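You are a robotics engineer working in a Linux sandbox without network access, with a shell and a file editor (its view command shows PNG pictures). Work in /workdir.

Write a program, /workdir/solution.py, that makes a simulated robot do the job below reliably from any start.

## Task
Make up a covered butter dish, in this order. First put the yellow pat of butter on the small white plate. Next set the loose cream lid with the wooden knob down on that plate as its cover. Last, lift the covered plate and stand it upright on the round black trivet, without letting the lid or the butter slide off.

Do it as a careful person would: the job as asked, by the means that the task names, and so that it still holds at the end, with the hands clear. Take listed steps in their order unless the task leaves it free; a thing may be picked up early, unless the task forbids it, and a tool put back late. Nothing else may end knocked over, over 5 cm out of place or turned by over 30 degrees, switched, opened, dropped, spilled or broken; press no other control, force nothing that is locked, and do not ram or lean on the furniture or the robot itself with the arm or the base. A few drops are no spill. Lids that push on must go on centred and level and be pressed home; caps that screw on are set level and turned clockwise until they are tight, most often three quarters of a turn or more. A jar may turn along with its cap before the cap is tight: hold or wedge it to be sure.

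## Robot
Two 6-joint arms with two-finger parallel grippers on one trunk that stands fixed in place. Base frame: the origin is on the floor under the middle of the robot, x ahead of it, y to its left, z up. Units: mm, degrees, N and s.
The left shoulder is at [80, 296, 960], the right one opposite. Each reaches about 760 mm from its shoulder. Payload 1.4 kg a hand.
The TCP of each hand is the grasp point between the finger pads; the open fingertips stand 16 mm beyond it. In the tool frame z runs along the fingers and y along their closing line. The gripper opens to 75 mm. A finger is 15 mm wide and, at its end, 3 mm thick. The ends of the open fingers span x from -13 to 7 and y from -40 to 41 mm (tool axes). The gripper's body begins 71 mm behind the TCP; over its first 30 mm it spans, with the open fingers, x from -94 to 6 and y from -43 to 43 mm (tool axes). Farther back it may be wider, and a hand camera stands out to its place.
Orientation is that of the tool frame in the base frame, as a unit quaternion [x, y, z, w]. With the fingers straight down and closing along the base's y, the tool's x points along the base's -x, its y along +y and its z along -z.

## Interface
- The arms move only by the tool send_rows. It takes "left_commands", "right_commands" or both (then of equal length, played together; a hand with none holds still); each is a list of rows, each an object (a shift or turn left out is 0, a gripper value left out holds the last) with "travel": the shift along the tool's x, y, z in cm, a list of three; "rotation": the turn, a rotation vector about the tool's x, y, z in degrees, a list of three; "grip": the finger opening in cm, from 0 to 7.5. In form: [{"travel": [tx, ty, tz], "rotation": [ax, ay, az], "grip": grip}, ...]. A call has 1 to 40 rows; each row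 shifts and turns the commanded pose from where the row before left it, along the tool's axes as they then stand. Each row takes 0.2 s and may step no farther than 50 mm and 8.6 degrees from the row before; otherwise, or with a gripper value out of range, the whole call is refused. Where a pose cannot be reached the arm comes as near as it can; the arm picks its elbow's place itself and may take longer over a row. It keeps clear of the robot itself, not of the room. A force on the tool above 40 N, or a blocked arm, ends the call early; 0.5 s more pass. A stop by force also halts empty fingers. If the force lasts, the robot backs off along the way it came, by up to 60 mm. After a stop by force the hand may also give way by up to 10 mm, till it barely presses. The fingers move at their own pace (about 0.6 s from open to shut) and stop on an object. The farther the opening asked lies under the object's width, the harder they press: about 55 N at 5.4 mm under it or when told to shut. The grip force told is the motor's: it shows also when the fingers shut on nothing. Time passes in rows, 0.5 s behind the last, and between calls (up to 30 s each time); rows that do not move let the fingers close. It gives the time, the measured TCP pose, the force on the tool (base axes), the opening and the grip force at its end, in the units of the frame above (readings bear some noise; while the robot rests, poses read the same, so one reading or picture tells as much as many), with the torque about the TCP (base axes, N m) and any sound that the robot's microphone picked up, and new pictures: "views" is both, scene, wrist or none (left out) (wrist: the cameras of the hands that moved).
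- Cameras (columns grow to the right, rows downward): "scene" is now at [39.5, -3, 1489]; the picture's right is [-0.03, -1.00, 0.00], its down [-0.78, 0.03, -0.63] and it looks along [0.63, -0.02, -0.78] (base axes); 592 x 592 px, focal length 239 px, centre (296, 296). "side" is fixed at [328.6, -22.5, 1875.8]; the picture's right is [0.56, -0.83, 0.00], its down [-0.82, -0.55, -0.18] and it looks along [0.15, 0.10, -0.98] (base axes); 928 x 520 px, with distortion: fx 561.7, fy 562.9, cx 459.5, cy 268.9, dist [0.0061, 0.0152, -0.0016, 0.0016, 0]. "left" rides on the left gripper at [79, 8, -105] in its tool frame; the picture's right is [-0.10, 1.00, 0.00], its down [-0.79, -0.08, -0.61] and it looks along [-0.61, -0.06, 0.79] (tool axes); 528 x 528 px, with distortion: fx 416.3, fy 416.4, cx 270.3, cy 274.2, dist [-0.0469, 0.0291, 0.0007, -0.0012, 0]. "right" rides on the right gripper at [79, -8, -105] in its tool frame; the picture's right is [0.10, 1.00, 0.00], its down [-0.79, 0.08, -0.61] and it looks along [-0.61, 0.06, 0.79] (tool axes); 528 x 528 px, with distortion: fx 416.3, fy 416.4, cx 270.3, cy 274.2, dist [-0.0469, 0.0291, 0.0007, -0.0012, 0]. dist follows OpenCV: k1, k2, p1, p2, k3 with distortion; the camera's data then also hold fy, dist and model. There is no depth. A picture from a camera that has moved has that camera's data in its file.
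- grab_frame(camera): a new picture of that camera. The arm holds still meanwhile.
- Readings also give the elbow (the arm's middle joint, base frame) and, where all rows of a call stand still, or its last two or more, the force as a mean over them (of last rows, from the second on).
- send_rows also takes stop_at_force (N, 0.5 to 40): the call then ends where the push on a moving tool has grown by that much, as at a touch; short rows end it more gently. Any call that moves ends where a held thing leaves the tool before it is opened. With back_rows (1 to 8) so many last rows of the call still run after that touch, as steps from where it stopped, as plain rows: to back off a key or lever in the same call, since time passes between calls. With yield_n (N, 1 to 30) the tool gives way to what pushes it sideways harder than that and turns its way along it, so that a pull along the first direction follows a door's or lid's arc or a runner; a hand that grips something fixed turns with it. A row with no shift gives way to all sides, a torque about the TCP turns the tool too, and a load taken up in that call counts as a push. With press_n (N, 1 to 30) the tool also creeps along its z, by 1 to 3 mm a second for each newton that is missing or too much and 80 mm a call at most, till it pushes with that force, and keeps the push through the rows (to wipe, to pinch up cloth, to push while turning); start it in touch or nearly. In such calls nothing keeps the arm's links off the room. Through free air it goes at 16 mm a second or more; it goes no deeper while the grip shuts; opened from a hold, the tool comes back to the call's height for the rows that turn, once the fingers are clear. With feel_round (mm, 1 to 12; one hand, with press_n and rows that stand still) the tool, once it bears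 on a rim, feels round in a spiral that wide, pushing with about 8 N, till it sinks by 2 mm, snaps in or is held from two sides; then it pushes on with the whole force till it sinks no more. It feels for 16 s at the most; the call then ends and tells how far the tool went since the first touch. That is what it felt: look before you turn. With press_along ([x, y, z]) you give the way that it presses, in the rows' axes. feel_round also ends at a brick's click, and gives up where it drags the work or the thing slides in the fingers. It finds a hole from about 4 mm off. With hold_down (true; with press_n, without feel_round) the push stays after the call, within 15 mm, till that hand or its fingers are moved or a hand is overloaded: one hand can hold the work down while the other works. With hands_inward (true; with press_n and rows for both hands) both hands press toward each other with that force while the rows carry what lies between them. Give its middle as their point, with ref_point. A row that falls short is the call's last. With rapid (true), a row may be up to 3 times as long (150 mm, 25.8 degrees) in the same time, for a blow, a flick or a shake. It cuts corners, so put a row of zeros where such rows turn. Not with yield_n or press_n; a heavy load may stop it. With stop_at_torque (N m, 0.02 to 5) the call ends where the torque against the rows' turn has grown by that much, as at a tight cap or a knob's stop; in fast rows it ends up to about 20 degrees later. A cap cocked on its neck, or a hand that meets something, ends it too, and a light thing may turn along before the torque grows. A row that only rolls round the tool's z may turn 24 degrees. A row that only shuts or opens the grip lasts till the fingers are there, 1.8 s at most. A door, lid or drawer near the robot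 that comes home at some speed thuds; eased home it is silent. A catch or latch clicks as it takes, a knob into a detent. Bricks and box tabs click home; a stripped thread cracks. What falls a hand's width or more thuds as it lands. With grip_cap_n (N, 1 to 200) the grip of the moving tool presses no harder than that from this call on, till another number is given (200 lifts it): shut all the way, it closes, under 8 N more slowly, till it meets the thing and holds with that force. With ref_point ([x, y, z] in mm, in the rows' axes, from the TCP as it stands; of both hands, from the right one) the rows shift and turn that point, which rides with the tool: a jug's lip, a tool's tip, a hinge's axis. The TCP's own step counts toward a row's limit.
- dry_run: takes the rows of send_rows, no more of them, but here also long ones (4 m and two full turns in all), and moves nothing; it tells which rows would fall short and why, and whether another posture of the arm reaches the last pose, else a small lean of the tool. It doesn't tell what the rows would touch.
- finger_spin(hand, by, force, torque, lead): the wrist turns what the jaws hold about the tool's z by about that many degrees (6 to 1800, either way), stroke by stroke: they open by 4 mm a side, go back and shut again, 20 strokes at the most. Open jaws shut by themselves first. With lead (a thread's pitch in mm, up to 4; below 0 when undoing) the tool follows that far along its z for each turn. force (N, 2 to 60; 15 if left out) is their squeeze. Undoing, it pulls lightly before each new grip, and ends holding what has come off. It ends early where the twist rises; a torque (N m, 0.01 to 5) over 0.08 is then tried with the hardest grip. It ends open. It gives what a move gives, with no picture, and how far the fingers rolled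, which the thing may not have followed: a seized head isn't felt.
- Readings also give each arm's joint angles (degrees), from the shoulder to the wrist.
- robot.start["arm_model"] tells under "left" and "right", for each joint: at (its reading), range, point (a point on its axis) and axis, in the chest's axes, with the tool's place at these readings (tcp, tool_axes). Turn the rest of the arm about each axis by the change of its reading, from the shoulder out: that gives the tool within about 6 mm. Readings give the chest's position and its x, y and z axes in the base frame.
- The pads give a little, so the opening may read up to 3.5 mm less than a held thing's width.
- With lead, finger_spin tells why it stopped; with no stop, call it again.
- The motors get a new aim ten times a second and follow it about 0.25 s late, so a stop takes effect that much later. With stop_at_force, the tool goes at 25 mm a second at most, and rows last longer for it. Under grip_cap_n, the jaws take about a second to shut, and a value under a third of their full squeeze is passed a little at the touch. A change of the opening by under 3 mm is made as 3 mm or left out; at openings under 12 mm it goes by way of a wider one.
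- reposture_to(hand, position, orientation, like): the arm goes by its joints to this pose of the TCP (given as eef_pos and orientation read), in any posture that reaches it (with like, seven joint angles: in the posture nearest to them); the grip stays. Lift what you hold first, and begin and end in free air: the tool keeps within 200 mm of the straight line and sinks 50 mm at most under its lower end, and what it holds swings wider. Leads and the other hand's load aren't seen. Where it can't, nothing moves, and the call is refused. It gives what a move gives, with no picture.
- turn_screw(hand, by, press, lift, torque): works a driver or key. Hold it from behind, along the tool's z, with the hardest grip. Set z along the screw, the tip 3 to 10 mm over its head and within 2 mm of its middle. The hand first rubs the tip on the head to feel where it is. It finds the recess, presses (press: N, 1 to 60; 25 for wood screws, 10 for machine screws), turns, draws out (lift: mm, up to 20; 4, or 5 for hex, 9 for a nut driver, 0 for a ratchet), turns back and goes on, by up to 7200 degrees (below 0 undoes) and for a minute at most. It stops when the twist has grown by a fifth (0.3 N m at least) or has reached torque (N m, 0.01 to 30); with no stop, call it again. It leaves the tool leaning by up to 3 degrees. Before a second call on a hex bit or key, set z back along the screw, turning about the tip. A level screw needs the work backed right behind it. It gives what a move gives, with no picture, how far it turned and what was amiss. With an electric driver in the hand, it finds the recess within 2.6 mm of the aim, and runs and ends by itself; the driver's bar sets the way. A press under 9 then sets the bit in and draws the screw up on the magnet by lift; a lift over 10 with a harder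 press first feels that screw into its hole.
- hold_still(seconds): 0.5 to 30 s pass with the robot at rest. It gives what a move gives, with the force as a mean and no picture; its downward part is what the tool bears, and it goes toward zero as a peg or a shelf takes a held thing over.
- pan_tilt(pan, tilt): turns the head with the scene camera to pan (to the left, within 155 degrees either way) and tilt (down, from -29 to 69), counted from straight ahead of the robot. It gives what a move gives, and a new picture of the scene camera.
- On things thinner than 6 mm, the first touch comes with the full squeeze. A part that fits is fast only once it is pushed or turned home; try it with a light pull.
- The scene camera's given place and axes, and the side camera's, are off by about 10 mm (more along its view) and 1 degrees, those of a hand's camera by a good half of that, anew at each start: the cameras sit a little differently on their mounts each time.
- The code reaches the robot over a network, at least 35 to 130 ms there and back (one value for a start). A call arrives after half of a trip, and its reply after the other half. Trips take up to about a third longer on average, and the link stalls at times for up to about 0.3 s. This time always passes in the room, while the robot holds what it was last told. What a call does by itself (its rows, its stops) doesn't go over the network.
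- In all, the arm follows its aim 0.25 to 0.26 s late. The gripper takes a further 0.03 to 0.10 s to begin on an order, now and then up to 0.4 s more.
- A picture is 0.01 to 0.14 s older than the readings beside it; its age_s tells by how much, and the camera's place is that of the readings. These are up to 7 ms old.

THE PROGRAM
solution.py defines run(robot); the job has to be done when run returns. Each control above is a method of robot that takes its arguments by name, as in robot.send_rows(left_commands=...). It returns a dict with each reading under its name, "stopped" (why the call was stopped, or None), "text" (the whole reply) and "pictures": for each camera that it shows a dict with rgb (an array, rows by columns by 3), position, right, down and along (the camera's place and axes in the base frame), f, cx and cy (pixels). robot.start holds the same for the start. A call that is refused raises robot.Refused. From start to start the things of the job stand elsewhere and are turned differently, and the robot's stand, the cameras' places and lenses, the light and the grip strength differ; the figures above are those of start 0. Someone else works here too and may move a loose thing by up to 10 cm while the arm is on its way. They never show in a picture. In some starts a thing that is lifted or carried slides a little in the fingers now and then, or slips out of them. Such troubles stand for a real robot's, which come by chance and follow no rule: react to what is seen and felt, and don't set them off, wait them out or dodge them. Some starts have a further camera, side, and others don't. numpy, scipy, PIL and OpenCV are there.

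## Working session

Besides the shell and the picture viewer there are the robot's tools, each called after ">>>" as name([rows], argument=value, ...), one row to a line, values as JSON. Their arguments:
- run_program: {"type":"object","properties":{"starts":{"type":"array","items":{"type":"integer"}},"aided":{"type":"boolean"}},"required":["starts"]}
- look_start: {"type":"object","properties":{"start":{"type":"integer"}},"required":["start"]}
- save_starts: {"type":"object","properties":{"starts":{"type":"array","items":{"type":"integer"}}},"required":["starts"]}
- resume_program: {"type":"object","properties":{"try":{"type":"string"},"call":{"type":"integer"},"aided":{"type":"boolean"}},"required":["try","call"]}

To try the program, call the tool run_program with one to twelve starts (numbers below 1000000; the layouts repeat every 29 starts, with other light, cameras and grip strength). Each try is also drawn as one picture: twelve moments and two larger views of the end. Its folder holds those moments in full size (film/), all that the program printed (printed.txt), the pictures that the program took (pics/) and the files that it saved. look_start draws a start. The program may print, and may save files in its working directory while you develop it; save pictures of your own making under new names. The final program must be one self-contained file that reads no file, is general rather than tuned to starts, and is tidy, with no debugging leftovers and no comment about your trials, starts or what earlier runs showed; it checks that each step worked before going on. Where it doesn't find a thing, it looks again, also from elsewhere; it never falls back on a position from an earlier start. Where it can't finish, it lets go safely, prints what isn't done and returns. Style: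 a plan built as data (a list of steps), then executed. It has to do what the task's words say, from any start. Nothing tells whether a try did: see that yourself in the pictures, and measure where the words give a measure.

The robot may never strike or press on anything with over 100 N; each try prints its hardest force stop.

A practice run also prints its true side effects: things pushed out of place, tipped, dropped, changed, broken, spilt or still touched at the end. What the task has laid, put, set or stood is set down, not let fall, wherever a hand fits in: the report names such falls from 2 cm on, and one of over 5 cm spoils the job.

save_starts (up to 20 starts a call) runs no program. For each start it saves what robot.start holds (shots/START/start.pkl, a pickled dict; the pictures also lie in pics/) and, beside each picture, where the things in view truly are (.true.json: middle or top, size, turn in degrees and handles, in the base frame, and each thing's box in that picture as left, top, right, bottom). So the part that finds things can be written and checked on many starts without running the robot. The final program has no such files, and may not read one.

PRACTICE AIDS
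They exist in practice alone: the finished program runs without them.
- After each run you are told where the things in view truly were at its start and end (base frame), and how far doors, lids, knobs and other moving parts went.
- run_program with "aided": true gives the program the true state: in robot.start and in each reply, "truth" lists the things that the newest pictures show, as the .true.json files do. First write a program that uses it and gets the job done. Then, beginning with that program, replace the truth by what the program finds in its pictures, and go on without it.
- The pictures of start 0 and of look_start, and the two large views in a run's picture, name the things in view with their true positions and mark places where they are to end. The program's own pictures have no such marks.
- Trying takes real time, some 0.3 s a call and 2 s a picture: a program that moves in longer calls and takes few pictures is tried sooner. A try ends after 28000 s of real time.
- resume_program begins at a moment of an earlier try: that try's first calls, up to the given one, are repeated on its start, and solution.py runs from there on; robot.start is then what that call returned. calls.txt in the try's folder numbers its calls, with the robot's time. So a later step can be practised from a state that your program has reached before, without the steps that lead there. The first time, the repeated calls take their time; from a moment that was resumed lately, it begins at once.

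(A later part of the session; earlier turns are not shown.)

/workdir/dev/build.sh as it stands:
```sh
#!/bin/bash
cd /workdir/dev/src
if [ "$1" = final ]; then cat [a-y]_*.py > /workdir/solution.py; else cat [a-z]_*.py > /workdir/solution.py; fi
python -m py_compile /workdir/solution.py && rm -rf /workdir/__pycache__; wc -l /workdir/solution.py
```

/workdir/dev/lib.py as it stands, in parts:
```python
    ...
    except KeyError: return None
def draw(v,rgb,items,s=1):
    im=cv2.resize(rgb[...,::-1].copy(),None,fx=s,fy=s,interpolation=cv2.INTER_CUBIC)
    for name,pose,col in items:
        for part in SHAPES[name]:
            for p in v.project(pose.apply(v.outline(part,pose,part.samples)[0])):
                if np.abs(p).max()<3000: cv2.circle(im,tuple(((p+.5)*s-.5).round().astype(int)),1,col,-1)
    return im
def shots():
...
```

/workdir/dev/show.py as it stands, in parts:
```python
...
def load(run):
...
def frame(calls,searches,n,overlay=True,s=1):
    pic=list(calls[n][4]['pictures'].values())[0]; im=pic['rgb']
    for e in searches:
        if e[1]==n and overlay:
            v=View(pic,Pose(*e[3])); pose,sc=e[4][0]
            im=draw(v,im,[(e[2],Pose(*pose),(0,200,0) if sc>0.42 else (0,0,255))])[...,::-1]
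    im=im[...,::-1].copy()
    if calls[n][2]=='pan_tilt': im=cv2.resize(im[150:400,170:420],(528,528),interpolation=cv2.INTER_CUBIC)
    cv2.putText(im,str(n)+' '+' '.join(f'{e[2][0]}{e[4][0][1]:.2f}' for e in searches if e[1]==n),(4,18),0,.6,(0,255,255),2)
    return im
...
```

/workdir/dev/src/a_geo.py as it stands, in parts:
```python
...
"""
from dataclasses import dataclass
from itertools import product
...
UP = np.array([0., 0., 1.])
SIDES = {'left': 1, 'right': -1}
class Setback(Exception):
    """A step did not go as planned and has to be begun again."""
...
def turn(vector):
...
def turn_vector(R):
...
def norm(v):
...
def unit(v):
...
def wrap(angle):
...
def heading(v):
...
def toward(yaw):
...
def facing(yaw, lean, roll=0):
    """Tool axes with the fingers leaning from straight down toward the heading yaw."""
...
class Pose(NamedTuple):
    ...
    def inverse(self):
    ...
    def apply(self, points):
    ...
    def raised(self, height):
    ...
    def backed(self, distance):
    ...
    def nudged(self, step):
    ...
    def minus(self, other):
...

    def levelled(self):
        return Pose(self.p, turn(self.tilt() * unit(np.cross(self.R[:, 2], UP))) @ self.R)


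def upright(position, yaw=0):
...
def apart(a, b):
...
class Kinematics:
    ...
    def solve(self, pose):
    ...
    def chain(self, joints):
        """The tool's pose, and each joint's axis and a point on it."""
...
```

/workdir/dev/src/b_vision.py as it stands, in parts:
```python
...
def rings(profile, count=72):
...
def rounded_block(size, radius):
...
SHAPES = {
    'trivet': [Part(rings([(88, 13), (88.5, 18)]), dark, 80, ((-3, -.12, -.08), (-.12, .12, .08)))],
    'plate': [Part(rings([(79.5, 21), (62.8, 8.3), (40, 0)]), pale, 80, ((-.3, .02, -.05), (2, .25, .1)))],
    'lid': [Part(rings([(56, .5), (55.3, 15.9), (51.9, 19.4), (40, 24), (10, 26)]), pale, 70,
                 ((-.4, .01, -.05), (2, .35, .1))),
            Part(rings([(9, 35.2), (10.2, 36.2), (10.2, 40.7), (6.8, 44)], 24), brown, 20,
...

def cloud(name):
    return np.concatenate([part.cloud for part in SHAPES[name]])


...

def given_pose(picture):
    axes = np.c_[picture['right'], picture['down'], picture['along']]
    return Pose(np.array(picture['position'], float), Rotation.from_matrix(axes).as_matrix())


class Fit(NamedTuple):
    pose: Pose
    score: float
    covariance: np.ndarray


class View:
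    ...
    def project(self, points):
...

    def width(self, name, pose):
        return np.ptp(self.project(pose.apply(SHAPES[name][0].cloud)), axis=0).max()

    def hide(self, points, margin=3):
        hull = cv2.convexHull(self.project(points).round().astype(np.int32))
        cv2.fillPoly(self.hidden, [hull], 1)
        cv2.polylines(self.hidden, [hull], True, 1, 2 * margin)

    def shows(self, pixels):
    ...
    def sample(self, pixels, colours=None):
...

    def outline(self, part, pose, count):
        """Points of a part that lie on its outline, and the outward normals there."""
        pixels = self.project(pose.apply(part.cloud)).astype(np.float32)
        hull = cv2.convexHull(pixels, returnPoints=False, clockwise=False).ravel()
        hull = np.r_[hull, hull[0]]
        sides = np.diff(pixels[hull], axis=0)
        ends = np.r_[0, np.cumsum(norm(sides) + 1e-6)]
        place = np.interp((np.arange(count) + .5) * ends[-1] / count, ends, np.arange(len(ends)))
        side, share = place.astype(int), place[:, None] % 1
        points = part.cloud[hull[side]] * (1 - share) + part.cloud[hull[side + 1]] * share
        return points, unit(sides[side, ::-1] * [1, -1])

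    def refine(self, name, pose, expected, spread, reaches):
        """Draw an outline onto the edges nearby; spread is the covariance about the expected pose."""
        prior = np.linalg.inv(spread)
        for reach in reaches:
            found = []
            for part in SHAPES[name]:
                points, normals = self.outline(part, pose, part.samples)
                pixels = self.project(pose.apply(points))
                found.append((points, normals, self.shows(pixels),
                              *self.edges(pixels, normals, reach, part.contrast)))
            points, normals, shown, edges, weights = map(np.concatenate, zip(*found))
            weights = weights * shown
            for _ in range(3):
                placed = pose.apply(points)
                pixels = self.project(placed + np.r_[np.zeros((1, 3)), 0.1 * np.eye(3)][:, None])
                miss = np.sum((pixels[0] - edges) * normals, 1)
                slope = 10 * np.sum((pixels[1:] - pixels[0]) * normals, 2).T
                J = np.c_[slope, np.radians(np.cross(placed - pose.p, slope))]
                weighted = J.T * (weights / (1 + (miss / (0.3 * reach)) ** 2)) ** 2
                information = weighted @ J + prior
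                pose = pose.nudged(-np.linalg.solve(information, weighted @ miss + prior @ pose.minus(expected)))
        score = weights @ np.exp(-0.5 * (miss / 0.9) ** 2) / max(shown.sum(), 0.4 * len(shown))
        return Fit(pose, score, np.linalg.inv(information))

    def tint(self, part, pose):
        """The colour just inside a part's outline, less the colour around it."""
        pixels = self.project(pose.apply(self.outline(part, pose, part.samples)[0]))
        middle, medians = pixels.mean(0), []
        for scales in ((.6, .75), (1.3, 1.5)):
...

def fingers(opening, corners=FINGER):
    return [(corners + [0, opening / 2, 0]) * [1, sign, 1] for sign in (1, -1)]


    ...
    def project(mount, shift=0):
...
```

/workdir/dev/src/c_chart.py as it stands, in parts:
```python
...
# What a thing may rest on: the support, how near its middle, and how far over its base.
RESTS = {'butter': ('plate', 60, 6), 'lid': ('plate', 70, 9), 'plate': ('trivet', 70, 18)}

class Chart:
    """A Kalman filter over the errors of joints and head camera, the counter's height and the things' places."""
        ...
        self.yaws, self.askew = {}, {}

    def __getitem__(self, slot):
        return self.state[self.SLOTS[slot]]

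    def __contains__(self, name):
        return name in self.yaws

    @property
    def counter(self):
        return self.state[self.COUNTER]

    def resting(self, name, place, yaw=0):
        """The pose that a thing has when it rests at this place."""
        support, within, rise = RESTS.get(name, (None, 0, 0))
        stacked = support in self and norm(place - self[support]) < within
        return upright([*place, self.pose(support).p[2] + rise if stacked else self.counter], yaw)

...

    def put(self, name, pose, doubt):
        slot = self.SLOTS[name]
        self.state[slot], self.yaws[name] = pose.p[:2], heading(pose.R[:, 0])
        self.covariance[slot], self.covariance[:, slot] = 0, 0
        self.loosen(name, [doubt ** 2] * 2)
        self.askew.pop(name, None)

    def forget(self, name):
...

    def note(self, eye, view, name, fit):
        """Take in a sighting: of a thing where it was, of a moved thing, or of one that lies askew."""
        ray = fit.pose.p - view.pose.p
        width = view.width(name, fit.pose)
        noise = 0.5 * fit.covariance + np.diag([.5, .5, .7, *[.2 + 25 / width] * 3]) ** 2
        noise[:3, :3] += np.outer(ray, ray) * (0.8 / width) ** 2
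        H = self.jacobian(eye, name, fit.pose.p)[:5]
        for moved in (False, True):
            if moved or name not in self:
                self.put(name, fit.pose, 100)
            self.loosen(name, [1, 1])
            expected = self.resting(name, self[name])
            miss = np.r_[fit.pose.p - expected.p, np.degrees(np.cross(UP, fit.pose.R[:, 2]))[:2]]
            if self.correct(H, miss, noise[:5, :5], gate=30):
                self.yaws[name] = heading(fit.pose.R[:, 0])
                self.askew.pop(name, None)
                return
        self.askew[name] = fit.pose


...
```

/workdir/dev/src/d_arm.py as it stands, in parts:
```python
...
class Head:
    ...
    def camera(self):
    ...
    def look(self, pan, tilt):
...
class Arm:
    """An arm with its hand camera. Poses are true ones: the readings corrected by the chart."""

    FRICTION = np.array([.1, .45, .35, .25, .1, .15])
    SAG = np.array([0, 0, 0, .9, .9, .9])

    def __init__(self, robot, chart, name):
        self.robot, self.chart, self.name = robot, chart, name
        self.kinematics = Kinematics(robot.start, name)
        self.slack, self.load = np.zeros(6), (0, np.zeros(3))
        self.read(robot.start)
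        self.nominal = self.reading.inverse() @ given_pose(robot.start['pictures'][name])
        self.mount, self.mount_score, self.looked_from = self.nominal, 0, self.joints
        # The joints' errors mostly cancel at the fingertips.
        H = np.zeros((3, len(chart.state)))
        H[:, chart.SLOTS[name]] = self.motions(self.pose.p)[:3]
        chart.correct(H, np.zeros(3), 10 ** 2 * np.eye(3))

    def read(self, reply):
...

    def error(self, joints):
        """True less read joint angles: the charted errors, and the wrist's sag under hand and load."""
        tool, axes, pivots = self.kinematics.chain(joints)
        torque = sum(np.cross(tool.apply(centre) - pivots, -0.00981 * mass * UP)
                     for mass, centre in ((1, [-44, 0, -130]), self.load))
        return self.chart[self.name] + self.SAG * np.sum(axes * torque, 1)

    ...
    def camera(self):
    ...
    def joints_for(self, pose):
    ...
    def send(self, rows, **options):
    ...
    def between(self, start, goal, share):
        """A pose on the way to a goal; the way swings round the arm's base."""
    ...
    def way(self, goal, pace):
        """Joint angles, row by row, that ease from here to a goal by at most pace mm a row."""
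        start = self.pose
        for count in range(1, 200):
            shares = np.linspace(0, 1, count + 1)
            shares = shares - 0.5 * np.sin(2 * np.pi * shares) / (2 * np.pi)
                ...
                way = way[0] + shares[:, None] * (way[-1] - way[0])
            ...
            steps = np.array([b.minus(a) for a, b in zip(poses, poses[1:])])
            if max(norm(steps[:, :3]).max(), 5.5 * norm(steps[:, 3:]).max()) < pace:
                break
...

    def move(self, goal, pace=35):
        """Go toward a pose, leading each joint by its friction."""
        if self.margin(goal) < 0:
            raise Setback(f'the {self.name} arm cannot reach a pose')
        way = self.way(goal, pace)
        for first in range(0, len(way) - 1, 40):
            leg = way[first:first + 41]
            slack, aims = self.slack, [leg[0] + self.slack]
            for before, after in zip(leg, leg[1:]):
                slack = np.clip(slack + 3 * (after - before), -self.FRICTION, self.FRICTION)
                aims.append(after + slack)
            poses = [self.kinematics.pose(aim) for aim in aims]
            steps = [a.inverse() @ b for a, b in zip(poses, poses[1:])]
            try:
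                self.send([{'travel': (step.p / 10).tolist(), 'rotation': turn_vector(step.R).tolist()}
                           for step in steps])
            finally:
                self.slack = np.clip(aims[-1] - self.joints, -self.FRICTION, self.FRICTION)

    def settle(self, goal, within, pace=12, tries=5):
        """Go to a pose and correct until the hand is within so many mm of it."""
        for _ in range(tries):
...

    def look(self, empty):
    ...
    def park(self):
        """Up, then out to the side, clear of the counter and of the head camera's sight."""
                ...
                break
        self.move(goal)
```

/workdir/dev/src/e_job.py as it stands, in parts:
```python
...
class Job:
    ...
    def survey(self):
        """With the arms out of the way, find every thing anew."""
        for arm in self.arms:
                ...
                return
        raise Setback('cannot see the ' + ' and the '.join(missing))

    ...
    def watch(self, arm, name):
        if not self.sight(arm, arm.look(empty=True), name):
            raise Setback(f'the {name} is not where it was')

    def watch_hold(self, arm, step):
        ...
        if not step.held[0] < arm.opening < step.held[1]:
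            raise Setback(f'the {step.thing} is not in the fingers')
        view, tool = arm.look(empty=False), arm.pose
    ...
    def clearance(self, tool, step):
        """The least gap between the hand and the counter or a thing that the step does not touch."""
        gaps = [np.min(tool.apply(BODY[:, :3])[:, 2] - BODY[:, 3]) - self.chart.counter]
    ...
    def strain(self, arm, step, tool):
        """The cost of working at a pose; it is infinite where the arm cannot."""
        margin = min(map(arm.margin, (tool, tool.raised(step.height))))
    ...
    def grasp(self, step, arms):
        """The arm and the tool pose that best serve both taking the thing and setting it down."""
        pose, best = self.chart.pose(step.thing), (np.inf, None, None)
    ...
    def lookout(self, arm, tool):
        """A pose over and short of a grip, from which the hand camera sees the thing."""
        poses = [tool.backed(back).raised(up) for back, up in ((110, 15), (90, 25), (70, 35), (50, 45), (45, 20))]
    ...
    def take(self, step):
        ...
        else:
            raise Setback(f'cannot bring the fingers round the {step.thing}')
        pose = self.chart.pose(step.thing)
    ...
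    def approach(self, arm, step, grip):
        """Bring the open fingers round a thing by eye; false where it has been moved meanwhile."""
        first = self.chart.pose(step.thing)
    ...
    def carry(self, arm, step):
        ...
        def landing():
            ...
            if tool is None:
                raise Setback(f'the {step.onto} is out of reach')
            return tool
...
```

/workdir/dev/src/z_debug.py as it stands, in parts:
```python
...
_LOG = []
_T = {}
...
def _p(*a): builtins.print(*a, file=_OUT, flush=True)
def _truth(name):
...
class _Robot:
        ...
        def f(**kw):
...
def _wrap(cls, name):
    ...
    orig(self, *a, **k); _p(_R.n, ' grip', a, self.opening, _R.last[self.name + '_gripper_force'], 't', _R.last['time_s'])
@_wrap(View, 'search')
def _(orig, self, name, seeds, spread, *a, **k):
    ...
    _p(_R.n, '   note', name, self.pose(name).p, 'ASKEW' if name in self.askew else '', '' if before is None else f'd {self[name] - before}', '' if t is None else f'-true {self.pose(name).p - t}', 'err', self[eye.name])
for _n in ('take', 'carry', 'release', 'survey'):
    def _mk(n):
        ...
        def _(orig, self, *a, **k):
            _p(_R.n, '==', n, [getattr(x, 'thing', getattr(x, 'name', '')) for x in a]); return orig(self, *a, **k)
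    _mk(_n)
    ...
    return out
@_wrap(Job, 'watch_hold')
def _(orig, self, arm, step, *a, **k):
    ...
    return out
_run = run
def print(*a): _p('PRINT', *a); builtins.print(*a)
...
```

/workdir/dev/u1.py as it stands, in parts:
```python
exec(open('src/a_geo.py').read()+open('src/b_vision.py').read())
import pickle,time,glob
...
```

```bash
cd /workdir/dev/src; python - <<'E'
s=open('b_vision.py').read()
# shapes are passed as lists of parts; later parts cover earlier ones
old=s[s.index("def cloud(name):"):s.index("def given_pose(")]
s=s.replace(old,'''def cloud(shape):
    return np.concatenate([part.cloud for part in shape])


EXTENTS = {name: (norm(cloud(shape)[:, :2]).max(), cloud(shape)[:, 2].max()) for name, shape in SHAPES.items()}


''')
old=s[s.index("    def width("):s.index("    def hide(")]
s=s.replace(old,'''    def width(self, shape, pose):
        return np.ptp(self.project(pose.apply(shape[0].cloud)), axis=0).max()

''')
old=s[s.index("    def outline("):s.index("def fingers(")]
s=s.replace(old,'''    def outline(self, part, pose, count):
        """Points of a part that lie on its outline, and the outward normals there."""
        pixels = self.project(pose.apply(part.cloud)).astype(np.float32)
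        hull = cv2.convexHull(pixels, returnPoints=False, clockwise=False).ravel()
        hull = np.r_[hull, hull[0]]
        sides = np.diff(pixels[hull], axis=0)
        ends = np.r_[0, np.cumsum(norm(sides) + 1e-6)]
        place = np.interp((np.arange(count) + .5) * ends[-1] / count, ends, np.arange(len(ends)))
        side, share = place.astype(int), place[:, None] % 1
        points = part.cloud[hull[side]] * (1 - share) + part.cloud[hull[side + 1]] * share
        return points, unit(sides[side, ::-1] * [1, -1])

    def outlines(self, shape, pose, share=1.):
        """Each part with what the later parts leave uncovered of its outline."""
        covers = []
        for part in reversed(shape):
            points, normals = self.outline(part, pose, int(share * part.samples))
            pixels = self.project(pose.apply(points))
            free = np.ones(len(points), bool)
            for border, outward in covers:
                free &= np.max(np.sum((pixels[:, None] - border) * outward, 2), 1) > 1
            covers.append((pixels, normals))
            if free.any():
                yield part, points[free], normals[free]

    def refine(self, shape, pose, expected, spread, reaches):
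        """Draw an outline onto the edges nearby; spread is the covariance about the expected pose."""
        prior = np.linalg.inv(spread)
        for reach in reaches:
            found = []
            for part, points, normals in self.outlines(shape, pose):
                pixels = self.project(pose.apply(points))
                found.append((points, normals, self.shows(pixels),
                              *self.edges(pixels, normals, reach, part.contrast)))
            points, normals, shown, edges, weights = map(np.concatenate, zip(*found))
            weights = weights * shown
            for _ in range(3):
                placed = pose.apply(points)
                pixels = self.project(placed + np.r_[np.zeros((1, 3)), 0.1 * np.eye(3)][:, None])
                miss = np.sum((pixels[0] - edges) * normals, 1)
                slope = 10 * np.sum((pixels[1:] - pixels[0]) * normals, 2).T
                J = np.c_[slope, np.radians(np.cross(placed - pose.p, slope))]
                weighted = J.T * (weights / (1 + (miss / (0.3 * reach)) ** 2)) ** 2
                information = weighted @ J + prior
                pose = pose.nudged(-np.linalg.solve(information, weighted @ miss + prior @ pose.minus(expected)))
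        score = weights @ np.exp(-0.5 * (miss / 0.9) ** 2) / max(shown.sum(), 0.4 * len(shown))
        return Fit(pose, score, np.linalg.inv(information), self.width(shape, pose))

    def tint(self, part, pose):
        """The colour just inside a part's outline, less the colour around it."""
        pixels = self.project(pose.apply(self.outline(part, pose, part.samples)[0]))
        middle, medians = pixels.mean(0), []
        for scales in ((.6, .75), (1.3, 1.5)):
            ring = np.concatenate([middle + scale * (pixels - middle) for scale in scales])
            colours = self.sample(ring)[self.shows(ring)]
            medians.append(np.median(colours, 0) if len(colours) > 8 else np.full(3, np.nan))
        return medians[0] - medians[1]

    def coloured_like(self, shape, pose):
        tints = [(self.tint(part, pose), *part.tints) for part in shape]
        return not any(np.any((tint < low) | (tint > high)) for tint, low, high in tints)

    def search(self, shape, seeds, spread, tries=4000, keep=6):
        """Fits of a shape near any of the seed poses, the best first."""
        gap = float(np.clip(self.width(shape, seeds[len(seeds) // 2]) / 25, 1.5, 8))
        blurred = cv2.GaussianBlur(self.colours, (0, 0), gap / 3)
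        steps = np.random.default_rng(0).normal(size=(max(tries // len(seeds), 150), 6))
        steps[0] = 0
        steps = steps @ np.linalg.cholesky(spread).T
        turns = Rotation.from_rotvec(steps[:, 3:], degrees=True).as_matrix()
        hits = []
        for seed in seeds:
            scores = 0
            for part, points, normals in self.outlines(shape, seed, 0.5):
                pixels = self.project(points @ (turns @ seed.R).transpose(0, 2, 1) + seed.p + steps[:, None, :3])
                step = part.contrast(self.sample(pixels - gap * normals, blurred)
                                     - self.sample(pixels + gap * normals, blurred))
                shown = self.shows(pixels)
                scores += np.sum(shown * step / (np.abs(step) + 0.1), 1) / np.maximum(shown.sum(1), len(points) / 2)
            hits += [(scores[i], seed.nudged(steps[i]), seed) for i in np.argsort(-scores)[:keep // len(seeds) + 1]]
        hits.sort(key=lambda hit: -hit[0])
        reaches = [max(2, round(gap * share)) for share in (1.8, 1.2, .8, .5, .3, .2)]
        fits = [self.refine(shape, pose, seed, spread, reaches) for _, pose, seed in hits[:keep]]
        return sorted(fits, key=lambda fit: -fit.score)


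''')
s=s.replace("    covariance: np.ndarray\n","    covariance: np.ndarray\n    width: float\n")
open('b_vision.py','w').write(s)

s=open('c_chart.py').read()
s=s.replace("'lid': ('plate', 70, 9)","'lid': ('plate', 70, 13)")
s=s.replace("def note(self, eye, view, name, fit):","def note(self, eye, name, fit):")
s=s.replace('''        ray = fit.pose.p - view.pose.p
        width = view.width(name, fit.pose)
''','''        ray = fit.pose.p - eye.camera.p
''').replace("25 / width","25 / fit.width").replace("0.8 / width","0.8 / fit.width")
s=s.replace('''    def put(self''','''    def gap(self, a, b):
        return norm(self[a] - self[b]) if a in self and b in self else np.inf

    def put(self''')
open('c_chart.py','w').write(s)

s=open('d_arm.py').read()
s=s.replace('''    FRICTION = np.array([.1, .45, .35, .25, .1, .15])
    SAG = np.array([0, 0, 0, .9, .9, .9])
''','''    FRICTION = np.array([.1, .45, .35, .25, .1, .15])   # degrees that a joint trails its aim
    GIVE = np.array([0, .4, .8, 4.5, 4.5, 4.5])         # degrees per N m of load, shown in the readings
    SAG = np.array([0, 0, 0, .9, .9, .9])               # degrees per N m, not shown in the readings
    HAND = 1, np.array([-44, 0, -130])                  # a mass and its centre in the tool frame
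    EMPTY = 0, np.zeros(3)
''')
s=s.replace("self.slack, self.load = np.zeros(6), (0, np.zeros(3))","self.slack, self.lead, self.load = np.zeros(6), np.zeros(6), self.EMPTY")
old=s[s.index("    def error("):s.index("    @property\n    def pose(")]
s=s.replace(old,'''    def torques(self, joints, *loads):
        tool, axes, pivots = self.kinematics.chain(joints)
        moments = sum(np.cross(tool.apply(centre) - pivots, -0.00981 * mass * UP) for mass, centre in loads)
        return np.sum(axes * moments, 1)

    def error(self, joints):
        """True less read joint angles: the charted errors, and the wrist's sag under hand and load."""
        return self.chart[self.name] + self.SAG * self.torques(joints, self.HAND, self.load)

''')
old=s[s.index("    def move("):s.index("    def settle(")]
s=s.replace(old,'''    def move(self, goal, pace=35):
        """Go toward a pose, leading each joint by its friction and by what it gives under the load."""
        if self.margin(goal) < 0:
            raise Setback(f'the {self.name} arm cannot reach a pose')
        way = self.way(goal, pace)
        for first in range(0, len(way) - 1, 40):
            leg = way[first:first + 41]
            slack, aims = self.slack, [leg[0] + self.slack + self.lead]
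            for before, after in zip(leg, leg[1:]):
                slack = np.clip(slack + 3 * (after - before), -self.FRICTION, self.FRICTION)
                self.lead = self.lead + np.clip(-self.GIVE * self.torques(after, self.load) - self.lead, -1.5, 1.5)
                aims.append(after + slack + self.lead)
            poses = [self.kinematics.pose(aim) for aim in aims]
            steps = [a.inverse() @ b for a, b in zip(poses, poses[1:])]
            try:
                self.send([{'travel': (step.p / 10).tolist(), 'rotation': turn_vector(step.R).tolist()}
                           for step in steps])
            finally:
                self.slack = np.clip(aims[-1] - self.lead - self.joints, -self.FRICTION, self.FRICTION)

''')
s=s.replace('''        for count in range(1, 200):
''','''        change = np.abs(self.GIVE * self.torques(self.joints, self.load) + self.lead).max()
        for count in range(1 + int(change), 200):
''')
s=s.replace("5.5 * norm(steps[:, 3:]).max()) < pace","6 * norm(steps[:, 3:]).max()) < pace")
s=s.replace('''        self.move(goal)


''','''        self.move(goal)

    def face(self, point):
        """Hold the hand camera up near the arm's base, looking at a point."""
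        sign, base = SIDES[self.name], self.kinematics.base
        place = base + 280 * toward(self.kinematics.bearing(point) + 20 * sign)
        self.move(Pose(place + 1110 * UP, facing(heading(point - place), 42)))


''')
open('d_arm.py','w').write(s)
s=open('a_geo.py').read()
s=s.replace("from dataclasses import dataclass","from dataclasses import dataclass, replace")
s=s.replace('''    def levelled(self):
        return Pose(self.p, turn(self.tilt() * unit(np.cross(self.R[:, 2], UP))) @ self.R)
''','''    def tipping(self):
        """The pose without its turn about its own axis."""
        return Pose(self.p, turn(self.tilt() * unit(np.cross(UP, self.R[:, 2]))))
''')
open('a_geo.py','w').write(s)
E
cat > e_plan.py <<'E'
# ---------------------------------------------------------------- the plan

def pinch(point, R, pad=(-1, 0, 7)):
    """The tool pose that has a spot of the finger pads at a point."""
    return Pose(point - R @ pad, R)


# Each kind of grip yields costs, and tool poses about a level thing at the origin.
def grips_on_block(yaw, bearing, sign):
    for lean, face, skew in product((*range(15, 50, 5), 48, 51, 54), range(4), (0, -10, 10, -20, 20)):
        aside = wrap(yaw + 90 * face + skew - bearing)
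        if abs(aside) < 50:
            yield (0.3 * abs(lean - 20) + 0.02 * skew ** 2 + 0.1 * abs(aside),
                   pinch(max(14, lean / 3) * UP, facing(bearing + aside, lean)))


def grips_on_knob(yaw, bearing, sign):
    for lean, skew in product(range(15, 60, 5), (0, -20, 20)):
        yield 0.3 * abs(lean - 20) + 0.2 * abs(skew), pinch(40 * UP, facing(bearing + skew, lean))


def grips_on_rim(yaw, bearing, sign):
    for lean, skew in product((58, 61), (0, -15, 15, -30, 30, -45, 45)):
        rim = 19.5 * UP - 79.5 * toward(bearing + skew)
        yield lean - 58 + 0.2 * abs(skew), pinch(rim, facing(bearing + skew, lean, -90 * sign), (-2, 0, 1))


@dataclass(frozen=True)
class Step:
    words: str
    thing: str
    onto: str | None        # None: a free spot on the counter
    within: float           # how near the support's middle the thing has to end
    grips: Callable
    opening: float          # of the fingers before they shut
    held: tuple             # the range of the opening with the thing between them
    squeeze: float          # N
    mass: float             # kg
    height: float           # of the thing's base over the counter while it is carried
    pace: float             # mm a row while it is carried
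    leeway: tuple           # how far it may be set down short (mm) and leaning (degrees)
    riders: tuple = ()      # what is carried along
    watched: bool = False   # the load hides the support, so the other hand's camera watches it


PLAN = [
    Step('put the butter on the plate', 'butter', 'plate', within=11, grips=grips_on_block, opening=70,
         held=(30, 58), squeeze=3.5, mass=0.03, height=34, pace=18, leeway=(5, 10)),
    Step('cover the plate with the lid', 'lid', 'plate', within=9, grips=grips_on_knob, opening=46,
         held=(6, 25), squeeze=35, mass=0.08, height=42, pace=15, leeway=(0, 4)),
    Step('stand the covered plate on the trivet', 'plate', 'trivet', within=32, grips=grips_on_rim, opening=16,
         held=(0.5, 9), squeeze=200, mass=0.4, height=34, pace=9, leeway=(22, 0), riders=('lid', 'butter'),
         watched=True),
]
ASIDE = {step.thing: replace(step, words=f'set the {step.thing} aside', onto=None, watched=False) for step in PLAN}


E
rm e_job.py; cat > f_job.py <<'E'
# ---------------------------------------------------------------- carrying it out

# Balls that hold the hand, in the tool frame: x, y, z and radius.
BODY = np.array([[86, 0, -114, 17], [-16, 22, -88, 22], [-16, -22, -88, 22], [-44, 0, -150, 45]])
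TIPS = np.array([[0, 38, 8, 8], [0, -38, 8, 8], [-8, 44, -30, 16], [-8, -44, -30, 16]])
LEAST_SCORE = {'trivet': 0.58, 'plate': 0.5, 'lid': 0.42, 'butter': 0.45}
SURVEYS = [(0, 48), (18, 52), (-18, 52)]


@dataclass
class Cargo:
    """What a hand holds."""
    arm: Arm
    step: Step
    shape: list
    hold: Pose      # of the thing in the tool frame
    origin: Pose    # where it was taken from
    riders: dict    # their poses in the thing's frame

    @property
    def pose(self):
        return self.arm.pose @ self.hold


class Job:
    def __init__(self, robot):
        self.chart = Chart()
        self.head = Head(robot, self.chart)
        self.arms = [Arm(robot, self.chart, side) for side in SIDES]
        self.cargo = self.overview = self.spare = None
        self.homes, self.covered = {}, False

    # Seeing

    def riders(self, name):
        """What stands on a thing, with its pose in that thing's frame."""
        return {other: self.chart.pose(name).inverse() @ self.chart.pose(other)
                for other, (support, within, _) in RESTS.items()
                if support == name == 'plate' and self.chart.gap(other, name) < within}

    def shape(self, name):
        """A thing's parts; a plate's include the lid on it."""
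        lid = self.riders(name).get('lid')
        return SHAPES[name] + [part._replace(cloud=lid.apply(part.cloud)) for part in (SHAPES['lid'] if lid else [])]

    def find(self, eye, view, name, shape, places=None):
        """The fit of a thing where it is charted, or else near the given places; None if there is none."""
        near, view.pose = places is None, eye.camera
        seeds = [self.chart.pose(name)] if near else [self.chart.resting(name, np.array(place)) for place in places]
        spread = self.chart.spread(eye, name if near else None, seeds[len(seeds) // 2].p)
        wander, tipping = (3, 4 if name in self.chart.askew else 1) if near else (35, 2)
        spread += np.diag([wander, wander, 3 * tipping, tipping, tipping, 12 if name == 'butter' else 0.1]) ** 2
        if name == 'butter':
            seeds = [seed @ upright([0, 0, 0], yaw) for seed in seeds for yaw in range(0, 180, 30)]
        for fit in view.search(shape, seeds, spread, *((4000, 6) if near else (40000, 20))):
            if fit.score > (0.42 if near else LEAST_SCORE[name]) and view.coloured_like(shape, fit.pose):
                return fit
        return None

    def sight(self, eye, view, name):
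        """Find a charted thing again, though it may have been moved along with what stands on it."""
        shape, riders = self.shape(name), self.riders(name)
        around = self.chart[name] + list(product((-80, 0, 80), repeat=2))
        fit = self.find(eye, view, name, shape) or self.find(eye, view, name, shape, around)
        if fit:
            before = self.chart[name].copy()
            self.chart.note(eye, name, fit)
            if norm(self.chart[name] - before) > 12:
                for rider, seat in riders.items():
                    self.chart.put(rider, self.chart.pose(name) @ seat, 4)
        return bool(fit)

    def watch(self, arm, name):
        if not self.sight(arm, arm.look(empty=True), name):
            raise Setback(f'the {name} is not where it was')

    def survey(self):
        """With the arms out of the way, find every thing anew."""
        for arm in self.arms:
            arm.park()
        places = [place for place in product(range(360, 880, 85), range(-595, 600, 85))
                  if min(norm(place - arm.kinematics.base[:2]) for arm in self.arms) < 820]
        missing = ['lid', 'butter', 'plate', 'trivet']
        for pan, tilt in SURVEYS:
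            view, fits = self.head.look(pan, tilt), {}
            for name in ('lid', 'butter', 'plate', 'trivet'):
                fits[name] = self.find(self.head, view, name, SHAPES[name], places)
                if not fits[name] and name in self.chart:
                    fits[name] = self.find(self.head, view, name, SHAPES[name])
                if fits[name]:
                    view.hide(fits[name].pose.apply(cloud(SHAPES[name])), 1)
            first = self.head.camera
            for name in SHAPES:
                if fits[name] and name in missing:
                    missing.remove(name)
                    pose = self.head.camera @ first.inverse() @ fits[name].pose
                    self.chart.note(self.head, name, fits[name]._replace(pose=pose))
                    self.homes.setdefault(name, self.chart[name].copy())
            self.overview, view.pose = view, self.head.camera
            if missing == ['butter'] and self.covered and self.chart.gap('lid', 'plate') < 45:
                self.chart.put('butter', self.chart.pose('plate'), 4)
                return
            if not missing or missing == ['trivet'] and self.chart.gap('plate', 'trivet') < 45:
                return
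        raise Setback('cannot see the ' + ' and the '.join(missing))

    def other(self, arm):
        return self.arms[1 - self.arms.index(arm)]

    def watch_cargo(self):
        """See how the thing sits in the fingers and where it is to go; tell whether that place was seen."""
        cargo = self.cargo
        arm, step = cargo.arm, cargo.step
        view = arm.look(empty=False)
        spread = np.diag([4., 4, 4, 4, 4, 12 if step.thing == 'butter' else 2]) ** 2
        fit = view.search(cargo.shape, [cargo.pose], spread)[0]
        if fit.score > 0.4:
            cargo.hold = arm.pose.inverse() @ fit.pose
        if not step.held[0] < arm.opening < step.held[1]:
            raise Setback(f'the {step.thing} is not in the fingers')
        if not step.onto:
            return True
        eye = self.other(arm) if step.watched else arm
        if step.watched:
            view = eye.look(empty=True)
            for *centre, radius in BODY:
                view.hide(arm.pose.apply(centre) + radius * unit(rounded_block((2, 2, 2), 1) - UP))
        view.hide(cargo.pose.apply(cloud(cargo.shape)))
        return self.sight(eye, view, step.onto)

    # Choosing poses

    def site(self, step):
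        """Where the thing's base is to come."""
        if step.onto:
            return self.chart.pose(step.onto).p + RESTS[step.thing][2] * UP
        return np.r_[self.spare, self.chart.counter]

    def free_spot(self, name):
        """A bare spot among the things' first places, as near as can be to both arms."""
        shares = np.array([s for s in product(range(7), repeat=len(self.homes)) if sum(s) == 6]) / 6
        spots = np.c_[shares @ list(self.homes.values()), np.full(len(shares), self.chart.counter)]
        radius, view = EXTENTS[name][0], self.overview
        disc = rings([(share * (radius + 10), 0) for share in (.3, .6, .8, 1)], 24)
        pixels = view.project(spots[:, None] + disc)
        colours, shown = view.sample(pixels), view.shows(pixels)
        odd = np.any(np.abs(colours - np.median(colours[shown], 0)) > [.45, .08, .06], -1) & shown
        costs = 3000 * odd.mean(1) + np.max([norm((spots - arm.kinematics.base)[:, :2]) for arm in self.arms], 0)
        for other in SHAPES:
            if other != name and other not in self.riders(name):
                gaps = norm(spots[:, :2] - self.chart[other]) - radius - EXTENTS[other][0]
                costs += 30 * np.maximum(30 - gaps, 0)
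        return spots[costs.argmin(), :2]

    def clearance(self, tool, step):
        """The least gap between the hand and the counter or a thing that the step does not touch."""
        gaps = [np.min(tool.apply(BODY[:, :3])[:, 2] - BODY[:, 3]) - self.chart.counter]
        for name in SHAPES:
            if name in self.chart and name not in (step.thing, *step.riders):
                touched = name == step.onto or self.chart.gap(name, step.onto) < 45
                balls = BODY if touched else np.r_[BODY, TIPS]
                x, y, z = (tool.apply(balls[:, :3]) - self.chart.pose(name).p).T
                radius, height = EXTENTS[name]
                gaps.append(np.min(np.maximum(np.hypot(x, y) - radius, z - height) - balls[:, 3]))
        return min(gaps)

    def strain(self, arm, step, tool):
        """The cost of working at a pose; it is infinite where the arm cannot."""
        margin = min(map(arm.margin, (tool, tool.raised(step.height))))
        if margin < 3:
            return np.inf
        return 0.012 * max(40 - margin, 0) ** 2 + 0.1 * max(18 - self.clearance(tool, step), 0) ** 2

    def landing(self, arm, step, hold):
        """The cost and the tool pose for setting a held thing down."""
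        point = self.site(step)
        bearing = arm.kinematics.bearing(point)
        out, best = toward(bearing), (np.inf, None)
        for share, skew in product((0, .5, 1), (0, -15, 15, -30, 30, -45, 45)):
            short, lean = share * np.array(step.leeway)
            R = turn(lean * np.cross(out, UP)) @ turn((bearing + skew - heading(hold.R[2])) * UP)
            tool, cost = Pose(point - short * out, R) @ hold.inverse(), 12 * share + 0.15 * abs(skew)
            if cost < best[0]:
                best = min(best, (cost + self.strain(arm, step, tool), tool), key=lambda choice: choice[0])
        return best

    def grasp(self, step, arms):
        """The arm and the tool pose that best serve both taking the thing and setting it down."""
        pose, best = self.chart.pose(step.thing), (np.inf, None, None)
        yaw = heading((pose.tipping().inverse() @ pose).R[:, 0])
        for arm in arms:
            for cost, grip in step.grips(yaw, arm.kinematics.bearing(pose.p), SIDES[arm.name]):
                tool = pose.tipping() @ grip
                cost += self.strain(arm, step, tool) + 0.1 * norm(tool.minus(arm.pose)[3:]) * (len(arms) == 1)
                if cost < best[0] and arm.margin(tool.backed(45)) > 0:
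                    cost += self.landing(arm, step, tool.inverse() @ pose)[0]
                    best = min(best, (cost, arm, tool), key=lambda choice: choice[0])
        if best[1] is None:
            raise Setback(f'no arm can reach far enough to {step.words}')
        return best[1:]

    # Handling

    def lookout(self, arm, tool):
        """A pose over and short of a grip, from which the hand camera sees the thing."""
        poses = [tool.backed(back).raised(up) for back, up in ((110, 15), (90, 25), (70, 35), (50, 45), (45, 20))]
        return next((pose for pose in poses if arm.margin(pose) > 3), tool.backed(45))

    def approach(self, arm, step, tool):
        """Bring the open fingers round a thing by eye; false where it has been moved meanwhile."""
        first = self.chart.pose(step.thing)

        def goal():
            pose = self.chart.pose(step.thing)
            yaw = (heading(pose.R[:, 0]) - heading(first.R[:, 0]) + 45) % 90 - 45
            return Pose(pose.p, turn(yaw * UP) @ first.R) @ first.inverse() @ tool

        for back in (45, 22, 0):
            arm.settle(goal().backed(back + 7), 5, 25 if back == 45 else 12, tries=1 if back == 45 else 2)
            arm.settle(goal().backed(back), 5 if back == 45 else 2)
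            before = self.chart.pose(step.thing)
            self.watch(arm, step.thing)
            if apart(before, self.chart.pose(step.thing)) > 15:
                return False
        arm.settle(goal(), 2.5, tries=3)
        return norm(goal().p - arm.pose.p) < 5

    def take(self, step):
        arm, tool = self.grasp(step, self.arms)
        if step.watched:
            self.other(arm).grip(75)
            self.other(arm).face(self.site(step))
        arm.grip(max(step.opening, 40))
        for _ in range(4):
            arm.move(self.lookout(arm, tool))
            before = self.chart.pose(step.thing)
            self.watch(arm, step.thing)
            tool = self.grasp(step, [arm])[1]
            if apart(before, self.chart.pose(step.thing)) < 30:
                arm.grip(step.opening)
                if self.approach(arm, step, tool):
                    break
                arm.move(arm.pose.backed(30), 12)
                tool = self.grasp(step, [arm])[1]
        else:
            raise Setback(f'cannot bring the fingers round the {step.thing}')
        pose = self.chart.pose(step.thing)
        self.cargo = Cargo(arm, step, self.shape(step.thing), arm.pose.inverse() @ pose, pose, self.riders(step.thing))
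        for name in (step.thing, *self.cargo.riders):
            self.chart.forget(name)
        arm.grip(0, step.squeeze)
        if not step.held[0] < arm.opening < step.held[1]:
            raise Setback(f'the fingers missed the {step.thing}')
        arm.load = step.mass, self.cargo.hold.p

    def carry(self, step):
        cargo = self.cargo
        arm = cargo.arm
        height = max(self.chart.counter + step.height, cargo.origin.p[2] + 15)

        def aloft(tool):
            return tool.raised(height - (tool @ cargo.hold).p[2])

        def landing():
            tool = self.landing(arm, step, cargo.hold)[1]
            if tool is None:
                raise Setback(f'the {step.onto} is out of reach')
            return tool

        arm.settle(aloft(arm.pose), 4, step.pace / 2, tries=3)
        for _ in range(12):
            seen = self.watch_cargo()
            goal = aloft(landing())
            left = apart(goal, arm.pose)
            if left < 8:
                break
            arm.move(arm.between(arm.pose, goal, 1 / np.ceil(left / 130)), step.pace)
        if not seen:
            raise Setback(f'the {step.onto} is not where it was')
        arm.settle(landing().raised(11), 2.5, 6)
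        self.watch_cargo()
        arm.settle(landing().raised(6), 2, 4, tries=3)
        goal, arm.load = landing().raised(-1), arm.EMPTY
        arm.move(goal, 3)

    def release(self):
        cargo, self.cargo = self.cargo, None
        arm, step, pose = cargo.arm, cargo.step, cargo.pose
        arm.grip(min(arm.opening + 16, step.opening))
        self.chart.put(step.thing, pose, 5)
        for name, seat in cargo.riders.items():
            self.chart.put(name, pose @ seat, 5)
        tool = arm.pose
        arm.move(tool.backed(35), 8)
        arm.move(self.lookout(arm, tool), 20)
        self.sight(arm, arm.look(empty=True), step.thing)

    def recover(self):
        """After a setback: put back what is still held, and open the fingers."""
        cargo = self.cargo
        if cargo:
            arm, step = cargo.arm, cargo.step
            arm.send([{}] * 6)
            if step.held[0] < arm.opening < step.held[1]:
                self.spare = cargo.origin.p[:2]
                cargo.step = ASIDE[step.thing]
                self.carry(cargo.step)
                self.release()
            else:
                self.cargo, arm.load = None, arm.EMPTY
                arm.grip(step.opening)
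                arm.move(arm.pose.backed(35), 12)

    # The course of the job

    def done(self, step):
        return self.chart.gap(step.thing, step.onto) < step.within and step.thing not in self.chart.askew

    def prepare(self, step):
        """The step itself, or the setting aside of something that has to come first."""
        options = [step, ASIDE[step.thing], ASIDE['plate']]
        on_plate = self.chart.gap('lid', 'plate')
        if on_plate < 135 and (step.thing == 'butter' or step.thing == 'lid' and on_plate > 20):
            options = [ASIDE['lid'], ASIDE['plate']]
        for option in options:
            self.spare = None if option.onto else self.free_spot(option.thing)
            try:
                self.grasp(option, self.arms)
                return option
            except Setback:
                continue
        raise Setback(f'no arm can reach far enough to {step.words}')

    def execute(self, plan, rounds=12):
        left = plan
        for _ in range(rounds):
            try:
                self.recover()
                self.survey()
                left = [step for step in plan if not self.done(step)]
                if not left:
                    print('The covered butter dish stands on the trivet.')
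                    return
                step = self.prepare(left[0])
                self.take(step)
                self.covered = self.covered or step is PLAN[1]
                self.carry(step)
                self.release()
            except Setback as setback:
                print('Setback:', setback)
        print('Not done:', '; '.join(step.words for step in left))


def run(robot):
    Job(robot).execute(PLAN)
E
python - <<'E'
s=open('z_debug.py').read()
old=s[s.index("@_wrap(View, 'search')"):s.index("for _n in (")]
s=s.replace(old,'''def _name(shape): return [n for n in SHAPES if SHAPES[n][0] is shape[0]][0]
@_wrap(View, 'search')
def _(orig, self, shape, seeds, spread, *a, **k):
    fits = orig(self, shape, seeds, spread, *a, **k); name = _name(shape)
    _LOG.append(('search', _R.n, name, tuple(self.pose), [(tuple(f.pose), f.score) for f in fits[:3]], np.packbits(self.hidden), [tuple(x) for x in seeds], spread, [p.cloud for p in shape]))
    t = _truth(name); f = fits[0]
    _p(_R.n, '   fit', name, len(seeds), f'{f.score:.2f}', '' if self.coloured_like(shape, f.pose) else 'COLOUR ' + str([(100 * self.tint(p, f.pose)).round() for p in shape]), f.pose.p, f'tilt {f.pose.tilt():.1f}', '' if t is None else f'-true {f.pose.p - t}')
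    return fits
@_wrap(Chart, 'note')
def _(orig, self, eye, name, fit):
    before = self.pose(name).p if name in self else None
    orig(self, eye, name, fit); t = _truth(name)
    _p(_R.n, '   note', name, f'{fit.score:.2f}', self.pose(name).p, 'ASKEW' if name in self.askew else '', '' if before is None else f'inn {fit.pose.p - before} {fit.pose.tilt():.1f}', '' if t is None else f'-true {self.pose(name).p - t}', 'err', self[eye.name])
''')
old=s[s.index("@_wrap(Job, 'watch_hold')"):s.index("_run = run")]
s=s.replace(old,'''@_wrap(Job, 'watch_cargo')
def _(orig, self, *a, **k):
    out = orig(self, *a, **k); c = self.cargo; t = _truth(c.step.thing); tt = _T.get({'plate': 'side plate'}.get(c.step.thing, c.step.thing), {}).get('tilt')
    _p(_R.n, '   hold', c.hold.p, 'up', c.hold.R[:, 2] * 57.3, 'at', c.pose.p, f'tilt {c.pose.tilt():.1f} ({tt})', '' if t is None else f'-true {c.pose.p - t}', out)
    return out
''')
s=s.replace("'release', 'survey')","'release', 'survey')").replace("[getattr(x, 'thing', getattr(x, 'name', '')) for x in a]","[getattr(x, 'words', '') for x in a]")
open('z_debug.py','w').write(s)
s=open('../lib.py').read()
s=s.replace("""        for part in SHAPES[name]:
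            for p in v.project(pose.apply(v.outline(part,pose,part.samples)[0])):""","""        for part,pts,_ in v.outlines(name,pose):
            for p in v.project(pose.apply(pts)):""")
s=s.replace("def draw(","""def shape_of(e):
    parts=SHAPES[e[2]]+SHAPES['lid']
    return [p._replace(cloud=c) for p,c in zip(parts,e[8])] if len(e)>8 else SHAPES[e[2]]
def draw(""")
open('../lib.py','w').write(s)
s=open('../show.py').read().replace("[(e[2],Pose","[(shape_of(e),Pose"); open('../show.py','w').write(s)
E
cd ..; cat > brief.sh <<'E'
#!/bin/bash
# usage: brief.sh run pattern
sed 's/  */ /g; s/\[ /[/g; s/ \]/]/g; s/ err \[[^]]*\]$//' /workdir/runs/$1/out.txt | grep -E "$2" | cut -c1-${3:-170}
E
chmod +x brief.sh; ./build.sh; python - <<'E'
from lib import *
class Fake:
    def __init__(s,st): s.start=st
n,st,T=next(shots()); job=Job(Fake(st))
for arm in job.arms:
    sign,base=SIDES[arm.name],arm.kinematics.base
    for pt in ([680,-220,910],[830,0,910],[700,200,910]):
        pt=np.array(pt); place=base+280*toward(arm.kinematics.bearing(pt)+20*sign); P=Pose(place+1110*UP,facing(heading(pt-place),42)); c=(P@arm.nominal).inverse().apply(pt)
        print(arm.name,arm.margin(P),arm.joints_for(P),np.degrees(np.arctan2(c[:2],c[2])),c[2])
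E
```

```text
1175 /workdir/solution.py
left 60.776165986961274 [  9.52 -16.09  93.92  67.21  64.17 -32.33] [ 2.19 -8.03] 712.4592431112549
left 61.218281956169875 [ -9.1  -16.19  94.01  67.06  64.39 -31.98] [ 2.23 -7.62] 729.0669366525606
left 54.314623074504226 [-22.65 -14.73  92.59  69.4   61.35 -37.12] [  1.64 -12.96] 557.2738017595261
right 52.882650770495815 [-24.39 -14.41  92.29  69.88  60.79 -38.14] [ -1.87 -13.72] 535.3014027287614
right 61.235227130868424 [ -9.1  -16.18  94.02  67.05  64.38 -31.99] [-2.51 -7.5 ] 728.544430785404
right 60.87147669585127 [  7.55 -16.1   93.94  67.18  64.21 -32.27] [-2.47 -7.84] 714.8030072698214
```

```bash
cd /workdir/dev; wc -l src/*.py; ./build.sh; ls ../runs
```

```text
  157 src/a_geo.py
  244 src/b_vision.py
   99 src/c_chart.py
  180 src/d_arm.py
   57 src/e_plan.py
  355 src/f_job.py
   83 src/z_debug.py
 1175 total
1175 /workdir/solution.py
002_start0
003_start0
004_start0
004_start1
004_start2
004_start4
004_start5
004_start8
005_start1
006_start0
007_start0
008_start0
```

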